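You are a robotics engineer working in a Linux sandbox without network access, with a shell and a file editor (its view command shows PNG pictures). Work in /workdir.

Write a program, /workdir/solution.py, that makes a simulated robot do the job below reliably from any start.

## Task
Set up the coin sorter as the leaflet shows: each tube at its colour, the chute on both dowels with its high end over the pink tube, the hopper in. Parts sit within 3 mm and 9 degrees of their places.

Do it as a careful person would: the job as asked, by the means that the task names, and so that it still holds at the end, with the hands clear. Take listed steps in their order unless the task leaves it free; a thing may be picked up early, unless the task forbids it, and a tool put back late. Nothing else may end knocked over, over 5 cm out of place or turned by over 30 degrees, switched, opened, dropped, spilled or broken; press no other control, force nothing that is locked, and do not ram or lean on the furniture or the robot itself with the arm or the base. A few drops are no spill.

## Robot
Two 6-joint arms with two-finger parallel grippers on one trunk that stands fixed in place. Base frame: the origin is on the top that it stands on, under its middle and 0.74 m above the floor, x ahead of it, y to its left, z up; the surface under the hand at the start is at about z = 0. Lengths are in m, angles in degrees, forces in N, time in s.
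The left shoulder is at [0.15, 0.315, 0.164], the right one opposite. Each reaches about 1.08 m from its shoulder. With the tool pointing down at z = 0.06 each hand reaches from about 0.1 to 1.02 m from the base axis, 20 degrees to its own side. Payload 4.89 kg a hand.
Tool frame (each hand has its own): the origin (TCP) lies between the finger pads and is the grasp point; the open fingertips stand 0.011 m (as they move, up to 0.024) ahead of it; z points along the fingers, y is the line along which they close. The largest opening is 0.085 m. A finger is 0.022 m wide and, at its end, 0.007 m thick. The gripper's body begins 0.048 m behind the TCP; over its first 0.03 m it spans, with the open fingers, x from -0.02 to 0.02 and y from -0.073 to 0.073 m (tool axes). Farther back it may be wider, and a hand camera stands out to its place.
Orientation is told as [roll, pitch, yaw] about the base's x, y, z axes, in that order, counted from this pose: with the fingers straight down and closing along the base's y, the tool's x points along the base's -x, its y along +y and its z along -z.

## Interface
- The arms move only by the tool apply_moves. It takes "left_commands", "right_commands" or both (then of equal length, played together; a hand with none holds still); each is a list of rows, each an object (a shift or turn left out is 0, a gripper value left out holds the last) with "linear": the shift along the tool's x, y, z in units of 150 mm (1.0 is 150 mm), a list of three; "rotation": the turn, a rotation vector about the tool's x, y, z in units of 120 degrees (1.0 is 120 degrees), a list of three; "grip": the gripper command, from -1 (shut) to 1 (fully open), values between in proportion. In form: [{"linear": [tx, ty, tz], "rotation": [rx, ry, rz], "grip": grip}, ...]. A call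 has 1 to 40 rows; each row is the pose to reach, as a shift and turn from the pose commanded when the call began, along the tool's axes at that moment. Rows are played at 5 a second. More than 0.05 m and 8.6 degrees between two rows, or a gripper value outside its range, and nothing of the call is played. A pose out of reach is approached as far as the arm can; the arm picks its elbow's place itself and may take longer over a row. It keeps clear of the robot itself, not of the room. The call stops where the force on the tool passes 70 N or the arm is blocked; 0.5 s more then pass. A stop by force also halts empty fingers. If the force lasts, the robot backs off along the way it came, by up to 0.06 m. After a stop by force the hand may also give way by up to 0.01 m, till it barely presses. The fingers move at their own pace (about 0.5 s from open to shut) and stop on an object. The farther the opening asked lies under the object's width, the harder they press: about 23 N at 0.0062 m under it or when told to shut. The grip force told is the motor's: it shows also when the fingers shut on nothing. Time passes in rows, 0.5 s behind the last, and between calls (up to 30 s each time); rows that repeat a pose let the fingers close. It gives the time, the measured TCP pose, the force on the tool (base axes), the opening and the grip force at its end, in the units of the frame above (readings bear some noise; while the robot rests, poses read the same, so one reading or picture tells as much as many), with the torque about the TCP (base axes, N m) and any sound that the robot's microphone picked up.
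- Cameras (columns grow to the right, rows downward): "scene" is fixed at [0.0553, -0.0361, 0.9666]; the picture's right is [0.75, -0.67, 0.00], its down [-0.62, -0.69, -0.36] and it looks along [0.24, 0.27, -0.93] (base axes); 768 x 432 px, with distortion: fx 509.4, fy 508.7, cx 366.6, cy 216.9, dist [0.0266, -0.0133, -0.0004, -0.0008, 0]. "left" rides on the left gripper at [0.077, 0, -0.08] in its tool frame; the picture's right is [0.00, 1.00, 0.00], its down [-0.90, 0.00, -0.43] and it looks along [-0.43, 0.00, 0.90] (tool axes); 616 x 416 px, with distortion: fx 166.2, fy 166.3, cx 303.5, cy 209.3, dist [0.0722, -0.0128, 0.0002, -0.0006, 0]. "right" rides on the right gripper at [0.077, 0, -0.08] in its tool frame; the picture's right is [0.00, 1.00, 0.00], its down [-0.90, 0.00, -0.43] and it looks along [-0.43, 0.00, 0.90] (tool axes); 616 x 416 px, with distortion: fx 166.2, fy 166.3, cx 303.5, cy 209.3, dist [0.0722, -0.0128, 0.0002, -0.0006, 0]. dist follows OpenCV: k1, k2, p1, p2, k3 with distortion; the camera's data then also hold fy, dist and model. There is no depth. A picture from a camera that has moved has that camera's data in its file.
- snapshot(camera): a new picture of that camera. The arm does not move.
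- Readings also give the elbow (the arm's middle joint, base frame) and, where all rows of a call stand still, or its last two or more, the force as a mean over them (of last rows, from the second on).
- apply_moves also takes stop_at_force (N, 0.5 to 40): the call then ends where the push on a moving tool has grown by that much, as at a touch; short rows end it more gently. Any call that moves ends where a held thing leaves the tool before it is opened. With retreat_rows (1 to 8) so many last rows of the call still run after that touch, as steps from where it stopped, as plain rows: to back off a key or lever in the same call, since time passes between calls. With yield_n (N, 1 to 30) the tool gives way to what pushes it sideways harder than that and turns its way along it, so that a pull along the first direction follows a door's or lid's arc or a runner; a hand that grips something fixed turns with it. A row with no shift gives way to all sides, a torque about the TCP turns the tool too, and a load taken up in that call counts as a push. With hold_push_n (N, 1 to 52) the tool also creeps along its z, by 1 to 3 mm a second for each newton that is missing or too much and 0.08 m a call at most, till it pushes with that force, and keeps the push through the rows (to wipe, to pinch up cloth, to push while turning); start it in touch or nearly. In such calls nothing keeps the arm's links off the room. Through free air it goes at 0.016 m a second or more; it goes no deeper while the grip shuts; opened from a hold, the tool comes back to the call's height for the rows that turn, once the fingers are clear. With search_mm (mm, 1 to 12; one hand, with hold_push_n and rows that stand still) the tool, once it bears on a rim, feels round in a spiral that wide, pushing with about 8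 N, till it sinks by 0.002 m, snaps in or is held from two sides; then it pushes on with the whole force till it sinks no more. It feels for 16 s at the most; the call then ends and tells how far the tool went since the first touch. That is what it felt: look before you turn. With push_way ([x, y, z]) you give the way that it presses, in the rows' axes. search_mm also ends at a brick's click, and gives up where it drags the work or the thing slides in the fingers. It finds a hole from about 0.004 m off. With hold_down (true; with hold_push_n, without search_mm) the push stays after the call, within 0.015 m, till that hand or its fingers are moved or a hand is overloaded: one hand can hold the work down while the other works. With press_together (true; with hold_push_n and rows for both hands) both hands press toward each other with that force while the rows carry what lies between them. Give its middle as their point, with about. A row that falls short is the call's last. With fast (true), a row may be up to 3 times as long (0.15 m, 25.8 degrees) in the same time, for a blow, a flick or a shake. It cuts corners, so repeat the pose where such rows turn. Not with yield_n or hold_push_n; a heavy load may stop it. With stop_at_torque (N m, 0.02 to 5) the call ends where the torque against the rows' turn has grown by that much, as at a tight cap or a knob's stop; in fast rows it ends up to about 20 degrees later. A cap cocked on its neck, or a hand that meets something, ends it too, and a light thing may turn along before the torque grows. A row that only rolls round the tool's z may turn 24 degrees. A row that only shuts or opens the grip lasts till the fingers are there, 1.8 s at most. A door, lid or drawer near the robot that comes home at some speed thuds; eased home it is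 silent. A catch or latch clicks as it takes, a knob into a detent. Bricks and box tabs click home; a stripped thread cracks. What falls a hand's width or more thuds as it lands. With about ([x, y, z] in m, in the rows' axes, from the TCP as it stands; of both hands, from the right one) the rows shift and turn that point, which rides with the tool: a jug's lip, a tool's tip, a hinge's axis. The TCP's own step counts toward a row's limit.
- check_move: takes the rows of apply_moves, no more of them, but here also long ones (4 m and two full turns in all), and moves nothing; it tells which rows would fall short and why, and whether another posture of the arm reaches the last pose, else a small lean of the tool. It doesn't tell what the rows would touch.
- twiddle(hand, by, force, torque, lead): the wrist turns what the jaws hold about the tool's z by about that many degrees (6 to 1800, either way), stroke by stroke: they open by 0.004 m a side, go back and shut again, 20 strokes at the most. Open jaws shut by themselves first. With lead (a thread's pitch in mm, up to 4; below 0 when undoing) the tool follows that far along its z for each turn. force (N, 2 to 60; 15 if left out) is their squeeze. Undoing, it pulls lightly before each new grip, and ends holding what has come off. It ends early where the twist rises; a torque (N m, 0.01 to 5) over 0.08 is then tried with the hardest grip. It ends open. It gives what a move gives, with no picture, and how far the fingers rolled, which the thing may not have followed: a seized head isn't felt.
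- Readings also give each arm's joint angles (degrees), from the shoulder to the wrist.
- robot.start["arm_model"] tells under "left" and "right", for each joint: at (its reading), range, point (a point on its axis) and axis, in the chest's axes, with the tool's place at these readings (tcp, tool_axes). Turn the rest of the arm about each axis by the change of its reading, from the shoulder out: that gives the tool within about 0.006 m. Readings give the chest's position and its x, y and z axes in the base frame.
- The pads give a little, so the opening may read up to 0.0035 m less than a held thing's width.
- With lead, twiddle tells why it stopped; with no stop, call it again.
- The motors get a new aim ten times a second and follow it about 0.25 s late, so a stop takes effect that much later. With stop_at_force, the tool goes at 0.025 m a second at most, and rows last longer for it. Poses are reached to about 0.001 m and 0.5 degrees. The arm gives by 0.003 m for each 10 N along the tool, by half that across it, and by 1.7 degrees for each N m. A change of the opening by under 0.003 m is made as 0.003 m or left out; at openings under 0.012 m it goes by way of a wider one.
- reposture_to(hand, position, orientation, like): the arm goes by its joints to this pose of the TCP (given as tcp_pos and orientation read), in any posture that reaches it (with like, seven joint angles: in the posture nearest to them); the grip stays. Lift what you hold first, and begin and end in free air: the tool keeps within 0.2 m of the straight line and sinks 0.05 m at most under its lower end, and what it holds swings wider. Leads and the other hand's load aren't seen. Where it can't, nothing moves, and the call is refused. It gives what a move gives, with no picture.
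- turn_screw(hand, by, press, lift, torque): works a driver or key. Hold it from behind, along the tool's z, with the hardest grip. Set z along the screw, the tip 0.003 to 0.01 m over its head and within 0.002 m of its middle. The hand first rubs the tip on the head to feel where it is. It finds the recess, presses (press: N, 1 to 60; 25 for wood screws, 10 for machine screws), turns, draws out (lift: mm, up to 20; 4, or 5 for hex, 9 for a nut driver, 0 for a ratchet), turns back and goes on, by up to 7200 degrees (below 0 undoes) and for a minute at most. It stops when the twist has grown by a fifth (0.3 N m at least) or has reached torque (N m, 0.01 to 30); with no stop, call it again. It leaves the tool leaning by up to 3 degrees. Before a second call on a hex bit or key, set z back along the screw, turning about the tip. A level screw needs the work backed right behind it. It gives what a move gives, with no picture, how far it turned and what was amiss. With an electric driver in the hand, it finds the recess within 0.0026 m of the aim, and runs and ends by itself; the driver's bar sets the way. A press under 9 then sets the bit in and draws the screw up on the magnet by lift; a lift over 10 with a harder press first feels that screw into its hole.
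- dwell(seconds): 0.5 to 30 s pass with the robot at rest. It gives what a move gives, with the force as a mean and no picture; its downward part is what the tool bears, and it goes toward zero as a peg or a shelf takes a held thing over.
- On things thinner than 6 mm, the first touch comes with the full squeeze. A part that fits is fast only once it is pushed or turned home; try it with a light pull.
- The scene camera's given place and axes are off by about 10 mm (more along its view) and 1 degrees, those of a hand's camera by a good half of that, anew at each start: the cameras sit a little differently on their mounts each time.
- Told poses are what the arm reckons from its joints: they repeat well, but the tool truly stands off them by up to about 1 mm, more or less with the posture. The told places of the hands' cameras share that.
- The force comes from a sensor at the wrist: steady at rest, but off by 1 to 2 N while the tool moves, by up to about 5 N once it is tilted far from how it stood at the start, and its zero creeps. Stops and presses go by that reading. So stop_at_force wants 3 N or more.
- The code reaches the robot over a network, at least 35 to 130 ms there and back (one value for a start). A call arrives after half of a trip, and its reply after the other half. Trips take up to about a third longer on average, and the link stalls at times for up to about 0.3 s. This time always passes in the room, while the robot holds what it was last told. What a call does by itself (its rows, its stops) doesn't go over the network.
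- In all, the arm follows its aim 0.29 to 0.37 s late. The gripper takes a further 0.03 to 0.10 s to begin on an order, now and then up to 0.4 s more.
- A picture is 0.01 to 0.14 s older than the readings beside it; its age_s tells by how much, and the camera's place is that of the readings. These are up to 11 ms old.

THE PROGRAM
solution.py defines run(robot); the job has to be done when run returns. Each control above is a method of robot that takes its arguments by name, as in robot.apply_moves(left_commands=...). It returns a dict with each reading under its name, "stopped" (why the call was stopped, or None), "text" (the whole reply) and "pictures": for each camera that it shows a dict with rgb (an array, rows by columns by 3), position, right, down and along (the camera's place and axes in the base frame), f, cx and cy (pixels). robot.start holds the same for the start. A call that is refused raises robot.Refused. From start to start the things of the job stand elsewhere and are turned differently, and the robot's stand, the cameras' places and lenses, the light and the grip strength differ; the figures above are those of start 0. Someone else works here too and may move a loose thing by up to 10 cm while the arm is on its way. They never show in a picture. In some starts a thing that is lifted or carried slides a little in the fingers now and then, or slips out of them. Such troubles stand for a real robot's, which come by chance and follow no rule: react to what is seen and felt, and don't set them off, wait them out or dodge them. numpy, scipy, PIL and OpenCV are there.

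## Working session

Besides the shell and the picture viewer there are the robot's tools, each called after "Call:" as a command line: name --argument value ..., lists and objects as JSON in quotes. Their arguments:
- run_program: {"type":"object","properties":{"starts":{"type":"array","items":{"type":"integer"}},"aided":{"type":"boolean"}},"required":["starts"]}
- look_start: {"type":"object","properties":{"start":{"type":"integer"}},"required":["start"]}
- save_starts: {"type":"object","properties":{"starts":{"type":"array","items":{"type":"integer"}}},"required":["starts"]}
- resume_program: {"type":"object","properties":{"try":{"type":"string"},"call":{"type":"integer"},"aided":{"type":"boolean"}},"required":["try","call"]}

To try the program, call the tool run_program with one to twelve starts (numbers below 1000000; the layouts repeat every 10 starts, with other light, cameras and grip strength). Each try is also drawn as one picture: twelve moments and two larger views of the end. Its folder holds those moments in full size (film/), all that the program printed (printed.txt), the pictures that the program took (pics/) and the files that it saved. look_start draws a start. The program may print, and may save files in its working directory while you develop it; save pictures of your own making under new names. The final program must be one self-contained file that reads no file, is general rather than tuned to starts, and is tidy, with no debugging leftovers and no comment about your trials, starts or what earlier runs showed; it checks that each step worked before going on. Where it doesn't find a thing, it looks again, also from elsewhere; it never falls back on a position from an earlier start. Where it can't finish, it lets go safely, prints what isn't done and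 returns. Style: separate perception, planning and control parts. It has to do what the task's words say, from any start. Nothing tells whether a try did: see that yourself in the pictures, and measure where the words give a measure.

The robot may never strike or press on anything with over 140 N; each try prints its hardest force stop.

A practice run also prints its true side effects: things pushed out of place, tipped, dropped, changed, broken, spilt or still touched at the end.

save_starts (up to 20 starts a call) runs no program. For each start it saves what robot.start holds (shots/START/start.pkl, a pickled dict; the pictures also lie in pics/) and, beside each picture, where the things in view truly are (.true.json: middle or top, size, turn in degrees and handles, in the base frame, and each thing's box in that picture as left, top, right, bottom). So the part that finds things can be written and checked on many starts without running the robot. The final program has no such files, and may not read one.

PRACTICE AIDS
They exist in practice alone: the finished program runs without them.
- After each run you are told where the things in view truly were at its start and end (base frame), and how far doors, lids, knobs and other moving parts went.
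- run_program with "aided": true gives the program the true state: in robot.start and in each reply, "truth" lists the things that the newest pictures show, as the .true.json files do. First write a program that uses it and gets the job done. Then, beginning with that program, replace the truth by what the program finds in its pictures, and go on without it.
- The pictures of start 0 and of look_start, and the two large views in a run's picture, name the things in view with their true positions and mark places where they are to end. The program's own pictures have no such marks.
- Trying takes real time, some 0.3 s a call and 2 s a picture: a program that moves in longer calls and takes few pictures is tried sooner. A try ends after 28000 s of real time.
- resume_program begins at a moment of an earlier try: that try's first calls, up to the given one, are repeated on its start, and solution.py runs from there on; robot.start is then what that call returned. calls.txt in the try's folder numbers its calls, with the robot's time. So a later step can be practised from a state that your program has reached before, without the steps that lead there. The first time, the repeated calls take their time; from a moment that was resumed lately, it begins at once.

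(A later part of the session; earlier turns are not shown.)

```bash
cd /workdir; wc -l src/*.py; echo; cat runs/017_start7/trace.txt | cut -c1-220 | tail -80
```

```text
  182 src/a_geometry.py
  345 src/b_models.py
  409 src/c_perception.py
  296 src/d_planning.py
  182 src/e_control.py
  315 src/f_job.py
 1729 total

   approach purple tube right cost 0.9 tilt 0/0 seat 5s
   [77] confirm purple tube True c0.78 s0.49 m0.62 err -0.3 -0.3 -0.1
   [79] t172 right {'stop_at_force': 5} [0.2523, 0.1751, 0.0553] F [-0.8, 0.7, 0.4] w 0.0463  []
   [80] confirm purple tube True c0.76 s0.45 m0.57 err -0.3 -0.4 0.1
   [84] held purple tube c0.73 s0.45 m0.55 err -0.8 0.6 0.7 slid [ 0.8 -0.6 -0.5]
   [87] held purple tube c0.77 s0.27 m0.43 err -0.7 0.5 0.7 slid [-0. -0.  0.]
   [87] confirm base True c0.96 s0.66 m0.92 err -0.7 -0.8 0.4 yaw -0.34
   [91] held purple tube c0.76 s0.38 m0.51 err -0.7 0.6 0.8 tilt 0.3/1 slid [-0. -0. -0.]
   [91] confirm base True c0.94 s0.63 m0.88 err -0.7 -0.7 0.4 yaw -0.30
   [93] t191 right {'stop_at_force': 4} [0.3397, 0.0904, 0.0736] F [-0.2, 0.3, 0.9] w 0.0299 stopped in row 14 (right hand): the force on the tool change []
   height left 0.2
   [96] sits purple tube True c0.79 s0.17 m0.37 err -1.2 -0.2 0.4
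blue tube
   approach blue tube right cost 0.3 tilt 0/0 seat 2s
   [100] confirm blue tube True c0.77 s0.31 m0.47 err -0.0 0.1 0.1
   [102] t204 right {'stop_at_force': 5} [0.0826, 0.1991, 0.0549] F [-0.2, 0.9, 0.7] w 0.0455  []
   [103] confirm blue tube True c0.83 s0.38 m0.56 err -0.1 -0.1 0.1
DROPPED blue tube 2 7 [0.083 0.199 0.083]
Trouble: dropped.
blue tube
   [112] find blue tube 1 True c0.84 s0.27 m0.48 err -1.1 0.5 -0.0 tilt 180.0/0 0.3s
   [118] find blue tube 2 True c0.83 s0.35 m0.53 err -0.8 0.3 0.1 0.4s
   approach blue tube right cost 0.4 tilt 0/0 seat 4s
   [123] confirm blue tube True c0.78 s0.32 m0.49 err -0.8 0.1 0.1
   [125] t240 right {'stop_at_force': 5} [0.0827, 0.1995, 0.055] F [-0.6, -0.3, 0.2] w 0.0439  []
   [126] confirm blue tube True c0.86 s0.40 m0.60 err -0.6 0.4 0.1
   [130] held blue tube c0.76 s0.42 m0.55 err -1.1 -0.6 -0.3 slid [-0. -0.  0.]
   [132] t249 right {} [0.282, 0.1557, 0.1331] F [-1.0, 0.5, -0.3] w 0.0195 stopped in row 10 (right hand): the held thing left the tool []
Trouble: the blue tube slipped out of the fingers.
blue tube
   [138] find blue tube 1 True c0.96 s0.31 m0.58 err -0.9 0.2 -0.1 tilt 90.0/90 at [0.278, 0.235, 0.014] 0.4s
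   [144] find blue tube 2 True c0.96 s0.38 m0.66 err 19.1 -1.1 0.1 tilt 90.0/90 at [0.278, 0.235, 0.014] 0.4s
Trouble: no hand can bring the blue tube to its place.
blue tube
   [150] find blue tube 1 True c0.97 s0.31 m0.59 err -1.5 0.2 -0.0 tilt 90.0/90 at [0.278, 0.235, 0.014] 0.4s
   [156] find blue tube 2 True c0.96 s0.38 m0.66 err 19.1 -1.1 -0.0 tilt 90.0/90 at [0.278, 0.235, 0.014] 0.4s
Trouble: no hand can bring the blue tube to its place.
blue tube
   [162] find blue tube 1 True c0.97 s0.34 m0.62 err -1.1 -0.3 -0.0 tilt 90.0/90 at [0.278, 0.235, 0.014] 0.3s
   [168] find blue tube 2 True c0.92 s0.44 m0.68 err -1.1 0.1 0.1 tilt 90.0/90 at [0.278, 0.235, 0.014] 0.3s
   approach blue tube right cost 13.6 tilt 45/45 RELAY 10s
   [172] confirm blue tube True c0.97 s0.36 m0.64 err -2.0 0.5 2.0 tilt 92.1/90 at [0.278, 0.235, 0.014]
   [174] t335 right {'stop_at_force': 5} [0.2628, 0.2365, 0.031] F [-1.4, 0.7, 0.4] w 0.0445  []
   [175] confirm blue tube True c0.89 s0.39 m0.62 err -2.2 0.3 2.8 tilt 94.6/90 at [0.278, 0.235, 0.014]
   [179] held blue tube c0.95 s0.30 m0.56 err -2.2 -0.4 3.4 tilt 94.6/90 at [0.278, 0.235, 0.078] slid [-0. -0. -0.]
   [182] held blue tube c0.94 s0.25 m0.51 err -1.4 -1.1 2.9 tilt 90.0/85 at [0.302, 0.391, 0.076] slid [-0. -0. -0.]
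   [184] t350 right {'stop_at_force': 3.5} [0.2899, 0.3801, 0.0316] F [-2.4, 1.1, -0.2] w 0.0276 stopped in row 12 (right hand): the force on the tool change []
   [187] confirm blue tube True c0.99 s0.30 m0.59 err -2.3 -1.1 4.6 tilt 89.1/90 at [0.304, 0.391, 0.014]
blue tube
   approach blue tube right cost 15.6 tilt 46/45 RELAY 10s
   [191] confirm blue tube True c0.99 s0.32 m0.62 err -2.3 -1.1 5.2 tilt 89.3/90 at [0.304, 0.391, 0.014]
   [193] t368 right {'stop_at_force': 5} [0.292, 0.3806, 0.0332] F [-3.4, 1.2, -0.7] w 0.0447  []
   [194] confirm blue tube True c0.94 s0.28 m0.54 err -2.0 -1.9 4.4 tilt 92.8/90 at [0.304, 0.391, 0.014]
   [199] held blue tube c0.98 s0.22 m0.51 err -1.6 -1.4 4.1 tilt 92.7/90 at [0.304, 0.391, 0.079] slid [ 0.  0. -0.]
   [204] held blue tube c0.96 s0.32 m0.60 err -1.0 -1.1 2.0 tilt 91.6/88 at [0.271, 0.332, 0.074] slid [-0.9  2.3 -1.4]
   [205] t392 right {} [0.2721, 0.3093, 0.0657] F [-2.7, 1.4, -0.1] w 0.0273 stopped in row 7 (right hand): the arm was blocked (forearm  []
Trouble: the right hand did not get where it was sent.
blue tube
   [211] held blue tube c0.95 s0.32 m0.59 err -0.4 -1.2 1.1 tilt 89.9/86 at [0.27, 0.331, 0.078] slid [ 0.  0. -0.]
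   [212] t402 right {} [0.2716, 0.3075, 0.0629] F [-3.3, 1.3, -1.0] w 0.0273 stopped in row 7 (right hand): the arm was blocked (forearm  []
Trouble: the right hand did not get where it was sent.
blue tube
   [218] held blue tube c0.97 s0.32 m0.60 err -1.2 -1.0 1.8 tilt 89.7/86 at [0.271, 0.331, 0.077] slid [0. 0. 0.]
   [219] t411 right {} [0.2726, 0.3079, 0.063] F [-2.9, 1.1, -0.4] w 0.0273 stopped in row 7 (right hand): the arm was blocked (forearm  []
Trouble: the right hand did not get where it was sent.
blue tube
   [225] held blue tube c0.98 s0.32 m0.61 err -0.6 -1.2 1.5 tilt 89.7/86 at [0.271, 0.332, 0.077] slid [0. 0. 0.]
   [227] t421 right {'stop_at_force': 3.5} [0.2724, 0.3159, 0.053] F [-3.1, 1.1, -0.7] w 0.0273 stopped in row 3 (right hand): the arm was blocked (forearm  []
   [230] find blue tube 1 True c0.98 s0.33 m0.62 err -1.1 -0.5 -0.1 tilt 90.0/90 at [0.272, 0.346, 0.014] 0.3s
   [230] confirm blue tube True c0.98 s0.33 m0.62 err -1.1 -0.5 -0.1 tilt 90.0/90 at [0.272, 0.346, 0.014]
   [258] calibrate True [-7.6  2.2  3.3 -0.4  0.2 -0.4] err 0.7 -0.4 0.2 yaw -0.06 [0.7  0.7  0.66 0.6  0.66 0.76]
   approach blue tube left cost 12.8 tilt 45/45 RELAY 43s
   [263] confirm blue tube True c0.99 s0.39 m0.69 err 0.1 -0.9 1.7 tilt 90.0/90 at [0.272, 0.346, 0.014]
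   [265] t507 left {'stop_at_force': 5} [0.272, 0.331, 0.0305] F [0.0, 0.3, -0.5] w 0.0437  []
   [266] confirm blue tube True c0.96 s0.36 m0.64 err 0.3 -0.5 0.2 tilt 89.7/90 at [0.272, 0.346, 0.014]
   [271] held blue tube c0.96 s0.35 m0.63 err 1.1 -0.1 0.7 tilt 89.8/90 at [0.271, 0.346, 0.079] slid [-0. -0. -0.]
   [275] held blue tube c0.97 s0.36 m0.64 err 0.3 -0.1 0.3 tilt 90.2/91 at [0.06, 0.12, 0.079] slid [-0.  0. -0.]
   [277] t528 left {'stop_at_force': 3.5} [0.0741, 0.1201, 0.0285] F [0.0, 0.5, 0.8] w 0.0268 stopped in row 14 (left hand): the force on the tool changed []
   [280] confirm blue tube True c0.98 s0.45 m0.73 err 0.9 0.1 2.6 tilt 92.1/90 at [0.06, 0.122, 0.014]
Not done: blue tube, green tube, yellow tube, pink tube, chute, hopper.
```

```bash
cd /workdir; cat src/a_geometry.py src/b_models.py
```

```text
"""Sets up the coin sorter: five tubes at their colours, the chute on its dowels, the hopper in.

The file has these parts: geometry, models, perception, planning, control and the job itself.
Poses are 4 x 4 matrices in the base frame, lengths are in metres and angles in degrees.
"""
from collections import Counter, namedtuple
from copy import copy
from functools import cached_property, lru_cache
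from itertools import islice, product

import cv2
import numpy as np
from scipy.spatial import ConvexHull
from scipy.spatial.transform import Rotation

# ======================================================================================
# Geometry
# ======================================================================================

AHEAD, LEFT, UP = np.eye(3)
TOOL_DOWN = np.diag([-1.0, 1.0, -1.0, 1.0])


def frame(rotation=np.eye(3), position=(0, 0, 0)):
    rotation, position = np.asarray(rotation, float), np.asarray(position, float)
    pose = np.zeros(np.broadcast_shapes(rotation.shape[:-2], position.shape[:-1]) + (4, 4))
    pose[..., :3, :3], pose[..., :3, 3], pose[..., 3, 3] = rotation, position, 1
    return pose


def shift(x=0.0, y=0.0, z=0.0):
    return frame(position=np.stack(np.broadcast_arrays(x, y, z), -1))


def motion(step):
    """The pose of a shift and a rotation vector, given as six numbers (or rows of six)."""
    step = np.asarray(step, float)
    return frame(Rotation.from_rotvec(step[..., 3:], degrees=True).as_matrix(), step[..., :3])


def turn(axis, angle):
    return motion(np.multiply.outer(angle, np.r_[0, 0, 0, axis]))


def step_of(pose):
    rotation = Rotation.from_matrix(pose[..., :3, :3]).as_rotvec(degrees=True)
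    return np.concatenate([pose[..., :3, 3], rotation], -1)


def invert(pose):
    return np.linalg.inv(pose)


def place_of(pose):
    return pose[..., :3, 3]


def carry(pose, points):
    """Points given in a pose's own frame, in the outer frame; one set for each pose."""
    points = np.asarray(points, float)
    if pose.ndim == 2:
        return points @ pose[:3, :3].T + pose[:3, 3]
    return points @ pose[:, :3, :3].transpose(0, 2, 1) + pose[:, None, :3, 3]


def dot(a, b):
    return np.sum(a * b, -1)


def length(vectors):
    return np.sqrt(dot(vectors, vectors))


def unit(vectors):
    vectors = np.asarray(vectors, float)
    return vectors / np.maximum(length(vectors), 1e-12)[..., None]


def angle_between(a, b):
    return np.degrees(np.arccos(np.clip(dot(unit(a), unit(b)), -1, 1)))


def bearing(vectors):
    return np.degrees(np.arctan2(vectors[..., 1], vectors[..., 0]))


def wrap(angles):
    return (angles + 180) % 360 - 180


def tilt_of(pose):
    return angle_between(pose[..., :3, 2], UP)


def gap(a, b):
    """Distance and angle between two poses."""
    step = step_of(invert(a) @ b)
    return length(step[..., :3]), length(step[..., 3:])


def swing(a, b):
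    """The shortest turn that takes direction a to direction b."""
    return turn(unit(np.cross(a, b) + 1e-9 * np.cross(a, (0.6, 0.8, 0))), angle_between(a, b))


def straight(a, b, pitch, angle=7.0):
    """Evenly spaced poses after a, up to b."""
    step = step_of(invert(a) @ b)
    count = int(np.ceil(max(length(step[:3]) / pitch, length(step[3:]) / angle, 1)))
    return a @ motion(np.arange(1, count + 1)[:, None] / count * step)


def ring(radius, z, count=12, x=0.0, y=0.0):
    angles = np.arange(count) * 2 * np.pi / count
    return np.c_[x + radius * np.cos(angles), y + radius * np.sin(angles), np.full(count, z)]


def grid(xs, ys, zs):
    return np.array(list(product(*map(np.atleast_1d, (xs, ys, zs)))), float)


def both(value):
    return -value, value


class Solid:
    """The convex hull of some corners, for collision and line-of-sight tests."""

    BEVELS = unit(np.delete(grid(*[(-1, 0, 1)] * 3), 13, 0))

    def __init__(self, *corners):
        self.corners = np.vstack(corners)
        self.faces = np.unique(ConvexHull(self.corners).equations[:, :3].round(4) + 0.0, axis=0)
        self.planes = np.vstack([self.faces, self.BEVELS])
        self.offsets = (self.corners @ self.planes.T).max(0)

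    @classmethod
    def box(cls, xs, ys, zs):
        return cls(grid(xs, ys, zs))

    @classmethod
    def rod(cls, a, b, radius):
        axis = np.subtract(b, a)
        return cls(ring(radius, 0), ring(radius, length(axis))).at(shift(*a) @ swing(UP, axis))

    def at(self, pose):
        moved, rotation = copy(self), pose[:3, :3].T
        moved.corners = carry(pose, self.corners)
        moved.faces, moved.planes = self.faces @ rotation, self.planes @ rotation
        moved.offsets = self.offsets + moved.planes @ place_of(pose)
        return moved

    def skin(self, pitch=0.009):
        """Points spread over the surface."""
        points = []
        for triangle in self.corners[ConvexHull(self.corners).simplices]:
            count = int(length(triangle - np.roll(triangle, 1, 0)).max() / pitch) + 2
            a, b = np.triu_indices(count)
            points.append(np.c_[a, b - a, count - 1 - b] / (count - 1) @ triangle)
        points = np.vstack(points)
        return np.vstack([self.corners, points[np.unique(points // pitch, axis=0, return_index=True)[1]]])

    def distance(self, points):
        """A close lower bound of the points' signed distance from the surface."""
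        return (points @ self.planes.T - self.offsets).max(-1)

    def entry(self, eye, rays, growth=0.0):
        """The multiple of each ray at which it enters the solid; infinite where it misses."""
        height = eye @ self.faces.T - self.offsets[:len(self.faces)] - growth
        sinking = 1e-12 - rays @ self.faces.T
        crossing = height / sinking
        enter = np.where(sinking > 0, crossing, 0).max(-1)
        leave = np.where(sinking > 0, np.inf, crossing).min(-1)
        return np.where(leave > enter, enter, np.inf)


def hidden(solids, eye, points, growth=0.0):
    rays = points - eye
    result = np.zeros(rays.shape[:-1], bool)
    for solid in solids:
        result |= solid.entry(eye, rays, growth) < 1
    return result


# ======================================================================================
# Models of the things and of the gripper
# ======================================================================================

COLOURS = ("pink", "yellow", "green", "blue", "purple")
TONES = COLOURS + ("table", "wood", "card", "grey", "light", "dark", "any", "ridge")

Edges = namedtuple("Edges", "points along inward tone")
Patch = namedtuple("Patch", "tone wanted weight points")
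Grasp = namedtuple("Grasp", "pose width")


def line(a, b, inward, tone, count=8):
    """Samples of a straight edge that has the tone on its inward side."""
    a, b = np.asarray(a, float), np.asarray(b, float)
    points = a + (np.arange(count)[:, None] + 0.8) / (count + 0.6) * (b - a)
    return Edges(points, np.tile(unit(b - a), (count, 1)), np.tile(inward, (count, 1)), np.full(count, TONES.index(tone)))


def arc(centre, radius, tone, outward=-1.0, upward=0.0, span=(-180, 180), count=16):
    angles = np.radians(span[0] + (np.arange(count) + 0.5) / count * (span[1] - span[0]))
    radial = np.c_[np.cos(angles), np.sin(angles), np.zeros(count)]
    return Edges(centre + radius * radial, np.cross(UP, radial), outward * radial + upward * UP,
                 np.full(count, TONES.index(tone)))


def border(corners, tone, pitch):
    middle = np.mean(corners, 0)
    return [line(a, b, middle - (a + b) / 2, tone, max(3, int(length(b - a) / pitch)))
            for a, b in zip(corners, np.roll(corners, 1, 0))]


def rectangle(xs, ys, z):
    return grid(xs, ys, z)[[0, 1, 3, 2]]


def flanks(radius, heights, half_angle, tone, count):
    """The two lines along which a cylinder is seen against its background."""
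    sides = [carry(turn(UP, angle), AHEAD) for angle in both(half_angle)]
    return [line(radius * side + heights[0] * UP, radius * side + heights[1] * UP, -side, tone, count) for side in sides]


def joined(edges):
    return Edges(*map(np.concatenate, zip(*edges)))


def moved_edges(pose, edges):
    rotation = pose[:3, :3].T
    return Edges(carry(pose, edges.points), edges.along @ rotation, edges.inward @ rotation, edges.tone)


class Shape:
    """What is known of a thing, in its own frame, which has its origin under its middle.

    body: solids that stand in the way; walls: solids that hide the thing's own features;
    patches: where its colours are and are not; stands, falls: poses in which it rests upright or not;
    grasps: tool poses for holding it, each with its size between the fingers.
    """

    name = ""
    is_round = False
    body = walls = patches = grasps = falls = ()
    stands = (np.eye(4),)
    edges = None

    def outline(self, eye):
        return self.edges

    def facing(self, pose, eye):
        """The pose, a round thing spun so that its x axis looks at the eye."""
        if not self.is_round:
            return pose
        return pose @ turn(UP, bearing(np.einsum("...ji,...j", pose[..., :3, :3], eye - place_of(pose))))

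    def movement(self, before, after):
        """The motion between two poses, a round thing's spin left out."""
        if not self.is_round:
            return after @ invert(before)
        turned = swing(before[:3, 2], after[:3, 2])
        return shift(*carry(after, self.middle)) @ turned @ shift(*-carry(before, self.middle))

    @cached_property
    def skin(self):
        return np.vstack([solid.skin() for solid in self.body])

    @cached_property
    def middle(self):
        return np.r_[0, 0, self.skin[:, 2].max() / 2]


def grasp(height, lean, depth, width):
    """A hold on the point at a height on a thing's axis, which lies `depth` ahead of the TCP."""
    return Grasp(shift(z=height) @ lean @ TOOL_DOWN @ shift(z=-depth), width)


class Tube(Shape):
    is_round = True
    HEIGHT, BAND = 0.060, (0.026, 0.054)

    def __init__(self, colour, radius):
        self.name, self.colour, self.radius = f"{colour} tube", colour, radius
        self.body = [Solid.rod((0, 0, 0), self.HEIGHT * UP, radius)]
        lying = shift(z=radius) @ turn(LEFT, 90)
        self.stands = np.eye(4), shift(z=Holder.FLOOR)
        self.falls = (lying, shift(z=Holder.TOP) @ lying, shift(z=Base.TOP) @ lying, shift(z=self.HEIGHT) @ turn(LEFT, 180),
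                      shift(z=Holder.TOP), shift(z=Base.FLOOR), shift(z=Base.TOP))
        self.grasps = [grasp(0.042, turn(LEFT, pitch), 0.013, 2 * radius) for pitch in (0, -15, 15, -30, 30)]
        self.grasps += [grasp(0.030, turn(LEFT, pitch), 0.034 - radius, 2 * radius) for pitch in (-45, 45, -135, 135)]
        front = ring(0.8 * radius, 0, 6)[[-1, 0, 1]]
        self.patches = [
            Patch(colour, True, 1.0, np.vstack([front + z * UP for z in (0.031, 0.040, 0.049)])),
            Patch(colour, True, 0.2, grid(0.3 * radius, both(0.3 * radius), 0.002)),
            Patch(colour, False, 0.5, grid(0, radius + 0.005, (0.030, 0.040, 0.050))),
            Patch(colour, False, 0.5, grid(0, -radius - 0.005, (0.030, 0.040, 0.050))),
            Patch(colour, False, 0.5, grid(both(radius + 0.003), 0, (-0.008, 0.066))),
            Patch(colour, False, 0.2, grid(radius, both(0.3 * radius), (0.017, 0.059)))]

    def outline(self, eye):
        radius, (low, high) = self.radius, self.BAND
        edges = [arc(self.HEIGHT * UP, radius - 0.001, "ridge", count=24)]
        half = np.degrees(np.arccos(radius / max(eye[0], radius)))
        if half > 50:
            front = both(half - 12)
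            edges += flanks(radius, self.BAND, half, self.colour, 7)
            edges += [arc(low * UP, radius, self.colour, 0, 1, front, 12),
                      arc(high * UP, radius, self.colour, 0, -1, front, 12)]
        floor = both(max(half, 50)) if eye[2] > 0 else both(180)
        return joined(edges + [arc(0.0015 * UP, radius, "any", span=floor, count=12)])


class Hopper(Shape):
    name, is_round = "hopper", True
    RADIUS, NECK, HEIGHT, BAND, COLLAR = 0.0293, 0.0175, 0.055, 0.041, 0.012

    def __init__(self):
        self.body = [Solid(ring(self.NECK, 0), ring(self.RADIUS, self.BAND), ring(self.RADIUS, self.HEIGHT))]
        lying = turn(LEFT, 90 - np.degrees(np.arctan2(self.RADIUS - self.NECK, self.BAND))) @ shift(-self.NECK)
        self.falls = lying, shift(z=self.HEIGHT) @ turn(LEFT, 180)
        self.grasps = [grasp(0.047, turn(LEFT, pitch), 0.003, 2 * self.RADIUS)
                       for pitch in (0, -15, 15, -30, 30, -45, 45, -90, 90, -120, 120, -135, 135)]
        self.patches = [Patch("blue", True, 0.4, half) for half in np.split(ring(0.026, 0.048, 16), 4)]
        self.patches += [Patch("blue", True, 0.4, np.vstack([ring(0.019, 0.022, 6), ring(0.016, 0.006, 6)])),
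                         Patch("blue", False, 0.5, grid(0, 0.035, (0.030, 0.042, 0.055))),
                         Patch("blue", False, 0.5, grid(0, -0.035, (0.030, 0.042, 0.055))),
                         Patch("blue", False, 0.5, grid(both(0.036), both(0.01), (-0.01, 0.062)))]

    def outline(self, eye):
        half = np.degrees(np.arccos(self.RADIUS / max(eye[0], self.RADIUS)))
        edges = [arc(self.HEIGHT * UP, self.RADIUS, "blue", span=(half + 10, 350 - half), count=24)]
        if half > 45:
            edges += flanks(self.RADIUS, (self.BAND, self.HEIGHT), half, "blue", 4)
            edges += [arc(self.HEIGHT * UP, self.RADIUS - 0.0015, "dark", 1, span=both(half), count=16),
                      arc(self.BAND * UP, self.RADIUS, "any", span=both(half), count=16)]
        if eye[0] - self.NECK > 0.4 * abs(eye[2]):
            edges.append(arc(0 * UP, self.NECK, "blue", span=both(70), count=12))
        else:
            edges.append(arc(0 * UP, self.NECK - 0.002, "blue", 1, count=16))
        return joined(edges)


class Base(Shape):
    name = "base"
    TOP, FLOOR, POST, DOWEL, SPAN = 0.030, 0.018, 0.084, 0.102, 0.130
    HOLES = -0.052 + 0.036 * np.arange(5)
    RADII = 0.01055 + 0.0012 * np.arange(5)

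    def __init__(self):
        posts = [rectangle(np.add(x, both(0.011)), both(0.020), self.POST) for x in both(self.SPAN)]
        self.walls = [Solid.box(both(0.145), both(0.045), (0, self.TOP))]
        self.walls += [Solid(top, top * (1, 1, 0)) for top in posts]
        self.walls += [Solid.rod((x, 0, self.POST), (x, 0, self.DOWEL), 0.004) for x in both(self.SPAN)]
        self.body = self.walls
        edges = border(rectangle(both(0.145), both(0.045), self.TOP), "light", 0.010)
        edges += [edge for top in posts for edge in border(top, "any", 0.006)]
        edges += [line(corner, corner * (1, 1, 0.4), AHEAD, "any", 5) for top in posts for corner in top]
        self.patches = [Patch("wood", True, 1.0, grid(np.linspace(-0.1, 0.1, 6), (0.022, 0.036), self.TOP)),
                        Patch("wood", True, 1.0, grid(np.r_[-0.1, -0.08, self.HOLES + 0.018], -0.033, self.TOP)),
                        Patch("wood", False, 0.5, grid(np.linspace(-0.12, 0.12, 4), both(0.058), 0.01))]
        for colour, x, radius in zip(COLOURS, self.HOLES, self.RADII):
            edges += [arc((x, 0, self.TOP), radius, "dark"), arc((x, -0.031, self.TOP), 0.00625, colour, count=10)]
            self.patches.append(Patch(colour, True, 0.4, ring(0.002, self.TOP, 3, x, -0.031)))
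        self.edges = joined(edges)


class Holder(Shape):
    name = "holder"
    TOP, FLOOR = 0.014, 0.005

    def __init__(self):
        self.body = self.walls = [Solid.box(both(0.135), both(0.024), (0, self.TOP))]
        self.edges = joined(border(rectangle(both(0.135), both(0.024), self.TOP), "light", 0.012))
        along = (-0.129, -0.081, -0.027, 0.027, 0.081, 0.129)
        self.patches = [Patch("wood", True, 1.0, grid(xs, both(0.015), self.TOP)) for xs in (along[:3], along[3:])]
        self.patches += [Patch("wood", False, 0.7, grid(along, y, 0.005)) for y in both(0.036)]
        self.patches += [Patch("wood", False, 0.3, grid(x, both(0.012), 0.005)) for x in both(0.146)]


class Chute(Shape):
    name = "chute"
    END, HALF, INNER, PLATE, TOP, TAB = 0.1155, 0.02175, 0.01875, -0.092, 0.092, 0.005

    def __init__(self):
        def brim(x, y):
            return np.array([x, y, 0.0555 - 0.288 * x])

        def wall(xs, ys):
            return Solid(grid(xs, ys, 0), [brim(x, y) for x in xs for y in ys])

        ends, plate = both(self.END), rectangle(np.add(self.PLATE, both(0.024)), both(0.024), self.TOP)
        tabs = [rectangle((side * self.END, side * 0.142), both(0.019), self.TAB) for side in both(1)]
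        ramp = shift(z=0.038) @ turn(LEFT, np.degrees(np.arctan(0.26)))
        stretch = np.hypot(1, 0.26)
        holes = Base.HOLES * stretch
        boards = [Solid(plate, plate - 0.004 * UP)] + [Solid(tab, tab * (1, 1, 0)) for tab in tabs]
        self.body = [wall(ends, both(self.HALF))] + boards
        self.walls = boards + [wall(ends, (side * self.INNER, side * self.HALF)) for side in both(1)]
        self.walls += [wall((x, 0.974 * x), both(self.HALF)) for x in ends]
        self.falls = tuple(shift(z=0.023) @ turn(AHEAD, angle) for angle in both(90))
        self.grasps = [grasp(0.040, turn(LEFT, pitch) @ turn(UP, 180), 0, 2 * self.HALF) for pitch in (0, -15, 15, -30)]
        self.grasps += [grasp(0, shift(self.PLATE, 0, 0.090) @ turn(UP, spin) @ turn(LEFT, pitch), 0.014, 0.048)
                        for spin, pitch in product(both(90), both(45))]

        edges = border(plate, "wood", 0.006) + [arc((self.PLATE, 0, self.TOP), 0.0185, "dark", count=20)]
        edges += [edge for tab in tabs for edge in border(tab, "any", 0.006)]
        edges += [arc((x, 0, self.TAB), 0.0044, "any", count=8) for x in both(Base.SPAN)]
        edges += [line(brim(self.END, -self.HALF), brim(self.END, self.HALF), -AHEAD, "any")]
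        on_ramp = [arc((x, 0, 0), 0.008 + 0.00125 * i, "grey", 1) for i, x in enumerate(holes)]
        for side in both(1):
            y, inward = side * self.HALF, -side * LEFT
            edges += [line(brim(-0.066, y), brim(self.END, y), inward, "any", 20),
                      line((-self.END, y, 0), (self.END, y, 0), UP, "any", 10),
                      line((-self.END, y, 0), brim(-self.END, y), AHEAD, "any", 6)]
            on_ramp.append(line((-0.066, side * self.INNER, 0), (0.112, side * self.INNER, 0), inward, "grey", 20))
        self.edges = joined(edges + [moved_edges(ramp, joined(on_ramp))])

        flank = [brim(x, 0) * (1, 1, share) for x in np.linspace(-0.1, 0.1, 5) for share in (0.25, 0.8)]
        self.patches = [
            Patch("wood", True, 1.0, grid(np.add(self.PLATE, both(0.019)), both(0.019), self.TOP)),
            Patch("wood", True, 0.4, grid(both(0.131), both(0.012), self.TAB)),
            Patch("grey", True, 1.0, carry(ramp, grid(holes - 0.018, (-0.012, 0, 0.012), 0))),
            Patch("grey", False, 0.5, carry(ramp, grid(holes, 0, 0))),
            Patch("card", True, 1.0, np.vstack([np.add(flank, y * LEFT) for y in both(self.HALF)]))]


class Leaflet(Shape):
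    name = "leaflet"

    def __init__(self):
        half, foot, height = 0.21, 0.0965, 0.265
        self.body = [Solid(grid(both(half), both(foot), 0), grid(both(half), 0, height))]
        face, slant = shift(y=-foot) @ swing(LEFT, np.array([0, foot, height])), np.hypot(foot, height)
        self.edges = moved_edges(face, joined(border(rectangle(both(half), (0, slant), 0), "any", 0.015)))
        across = np.linspace(-0.18, 0.18, 7)
        self.patches = [Patch("grey", True, 1.0, carry(face, grid(across, (0.008, 0.03, 0.1, 0.18), 0))),
                        Patch("grey", False, 1.0, grid(across, -foot - 0.012, 0))]
        for side in both(1):
            self.patches += [Patch("grey", True, 0.5, carry(face, grid(side * (half - 0.012), (0.01, 0.025), 0))),
                             Patch("grey", False, 0.7, grid(side * (half + 0.012), (-foot, 0.005 - foot), 0))]


BASE, HOLDER, CHUTE, HOPPER, LEAFLET = Base(), Holder(), Chute(), Hopper(), Leaflet()
TUBES = [Tube(colour, 0.0103 + 0.0012 * i) for i, colour in enumerate(COLOURS)]

# Each part's place on the thing that bears it, how deep it sinks in to get there,
# and how far aside it has to be held for the camera to see past it.
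Seat = namedtuple("Seat", "bearer pose depth aside", defaults=[0.0])
SEATS = {tube: Seat(BASE, shift(x, 0, Base.FLOOR), Base.TOP - Base.FLOOR) for tube, x in zip(TUBES[::-1], Base.HOLES[::-1])}
SEATS[CHUTE] = Seat(BASE, shift(z=Base.POST), Base.DOWEL - Base.POST, 0.07)
SEATS[HOPPER] = Seat(CHUTE, shift(Chute.PLATE, 0, Chute.TOP - Hopper.COLLAR) @ turn(UP, 180), Hopper.COLLAR)

FULL_OPENING = 0.085
CAMERA_MOUNT = shift(0.077, 0, -0.08) @ turn(UP, 90) @ turn(AHEAD, -25.55)
CAMERA_BODY = Solid(grid((0.062, 0.098), both(0.022), (-0.081, -0.12)), grid(0.035, both(0.02), (-0.115, -0.14)))


@lru_cache(maxsize=None)
def gripper_solids(opening):
    """Fingers and body in the tool frame, the camera left out."""
    half = opening / 2
    tip = np.sqrt(0.0575 ** 2 - (half - 0.005) ** 2) - 0.0335
    solids = [Solid.box(both(0.02), both(0.04), (-0.048, -0.095)), Solid.rod((0, 0, -0.08), (0, 0, -0.17), 0.04),
              Solid.box((-0.06, -0.035), both(0.02), (-0.082, -0.13))]
    for side in both(1):
        def span(inner, outer):
            return side * (half + inner), side * (half + outer)

        solids += [Solid(grid(both(0.011), span(0, 0.007), tip), grid(both(0.011), span(0, 0.014), (tip - 0.006, tip - 0.0375))),
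                   Solid(grid(both(0.0145), span(0.005, 0.03), tip - 0.036), grid(both(0.02), span(0, 0.014), tip - 0.052),
                         grid(both(0.0145), side * min(half + 0.055, 0.073), (-0.066, -0.088)),
                         grid(both(0.02), side * 0.013, -0.085))]
    return solids


@lru_cache(maxsize=None)
def gripper_skin(opening):
    return np.vstack([solid.skin() for solid in gripper_solids(opening)] + [CAMERA_BODY.skin()])


class Scene:
    """Where the things are believed to be, which parts are in their seats, and where the table is bare."""

    def __init__(self):
        self.poses = {}
        self.seated, self.lost = set(), {}
        self.clutter = []
        self.spots = np.zeros((0, 3))

    def solids(self, *left_out):
        return [solid.at(pose) for shape, pose in self.poses.items() if shape not in left_out for solid in shape.body]

    def middle(self, shape):
        return carry(self.poses[shape], shape.middle)

    def riders(self, shape):
        """The thing and all that is seated on it."""
        return [shape] + [rider for part in self.seated if SEATS[part].bearer is shape for rider in self.riders(part)]

    def put(self, shape, pose):
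        for rider in self.riders(shape)[1:]:
            self.poses[rider] = pose @ invert(self.poses[shape]) @ self.poses[rider]
        self.poses[shape] = pose
        self.lost.pop(shape, None)

    def lose(self, shape, place):
        """Notes that a thing has to be looked for, starting at a place."""
        self.lost[shape] = np.array(place[:2])
        if shape is not BASE:
            for rider in self.riders(shape):
                self.lost[rider] = self.lost[shape]
                self.seated.discard(rider)
                self.poses.pop(rider, None)

    def settle(self, part):
        self.put(part, self.seat(part))
        self.seated.add(part)

    def seat(self, part):
        return self.poses[SEATS[part].bearer] @ SEATS[part].pose

    def is_at_seat(self, part, pose):
        error = invert(self.seat(part)) @ pose
        turned = tilt_of(error) if part.is_round else length(step_of(error)[3:])
        return length(carry(error, part.middle) - part.middle) < 0.003 and turned < 6
```

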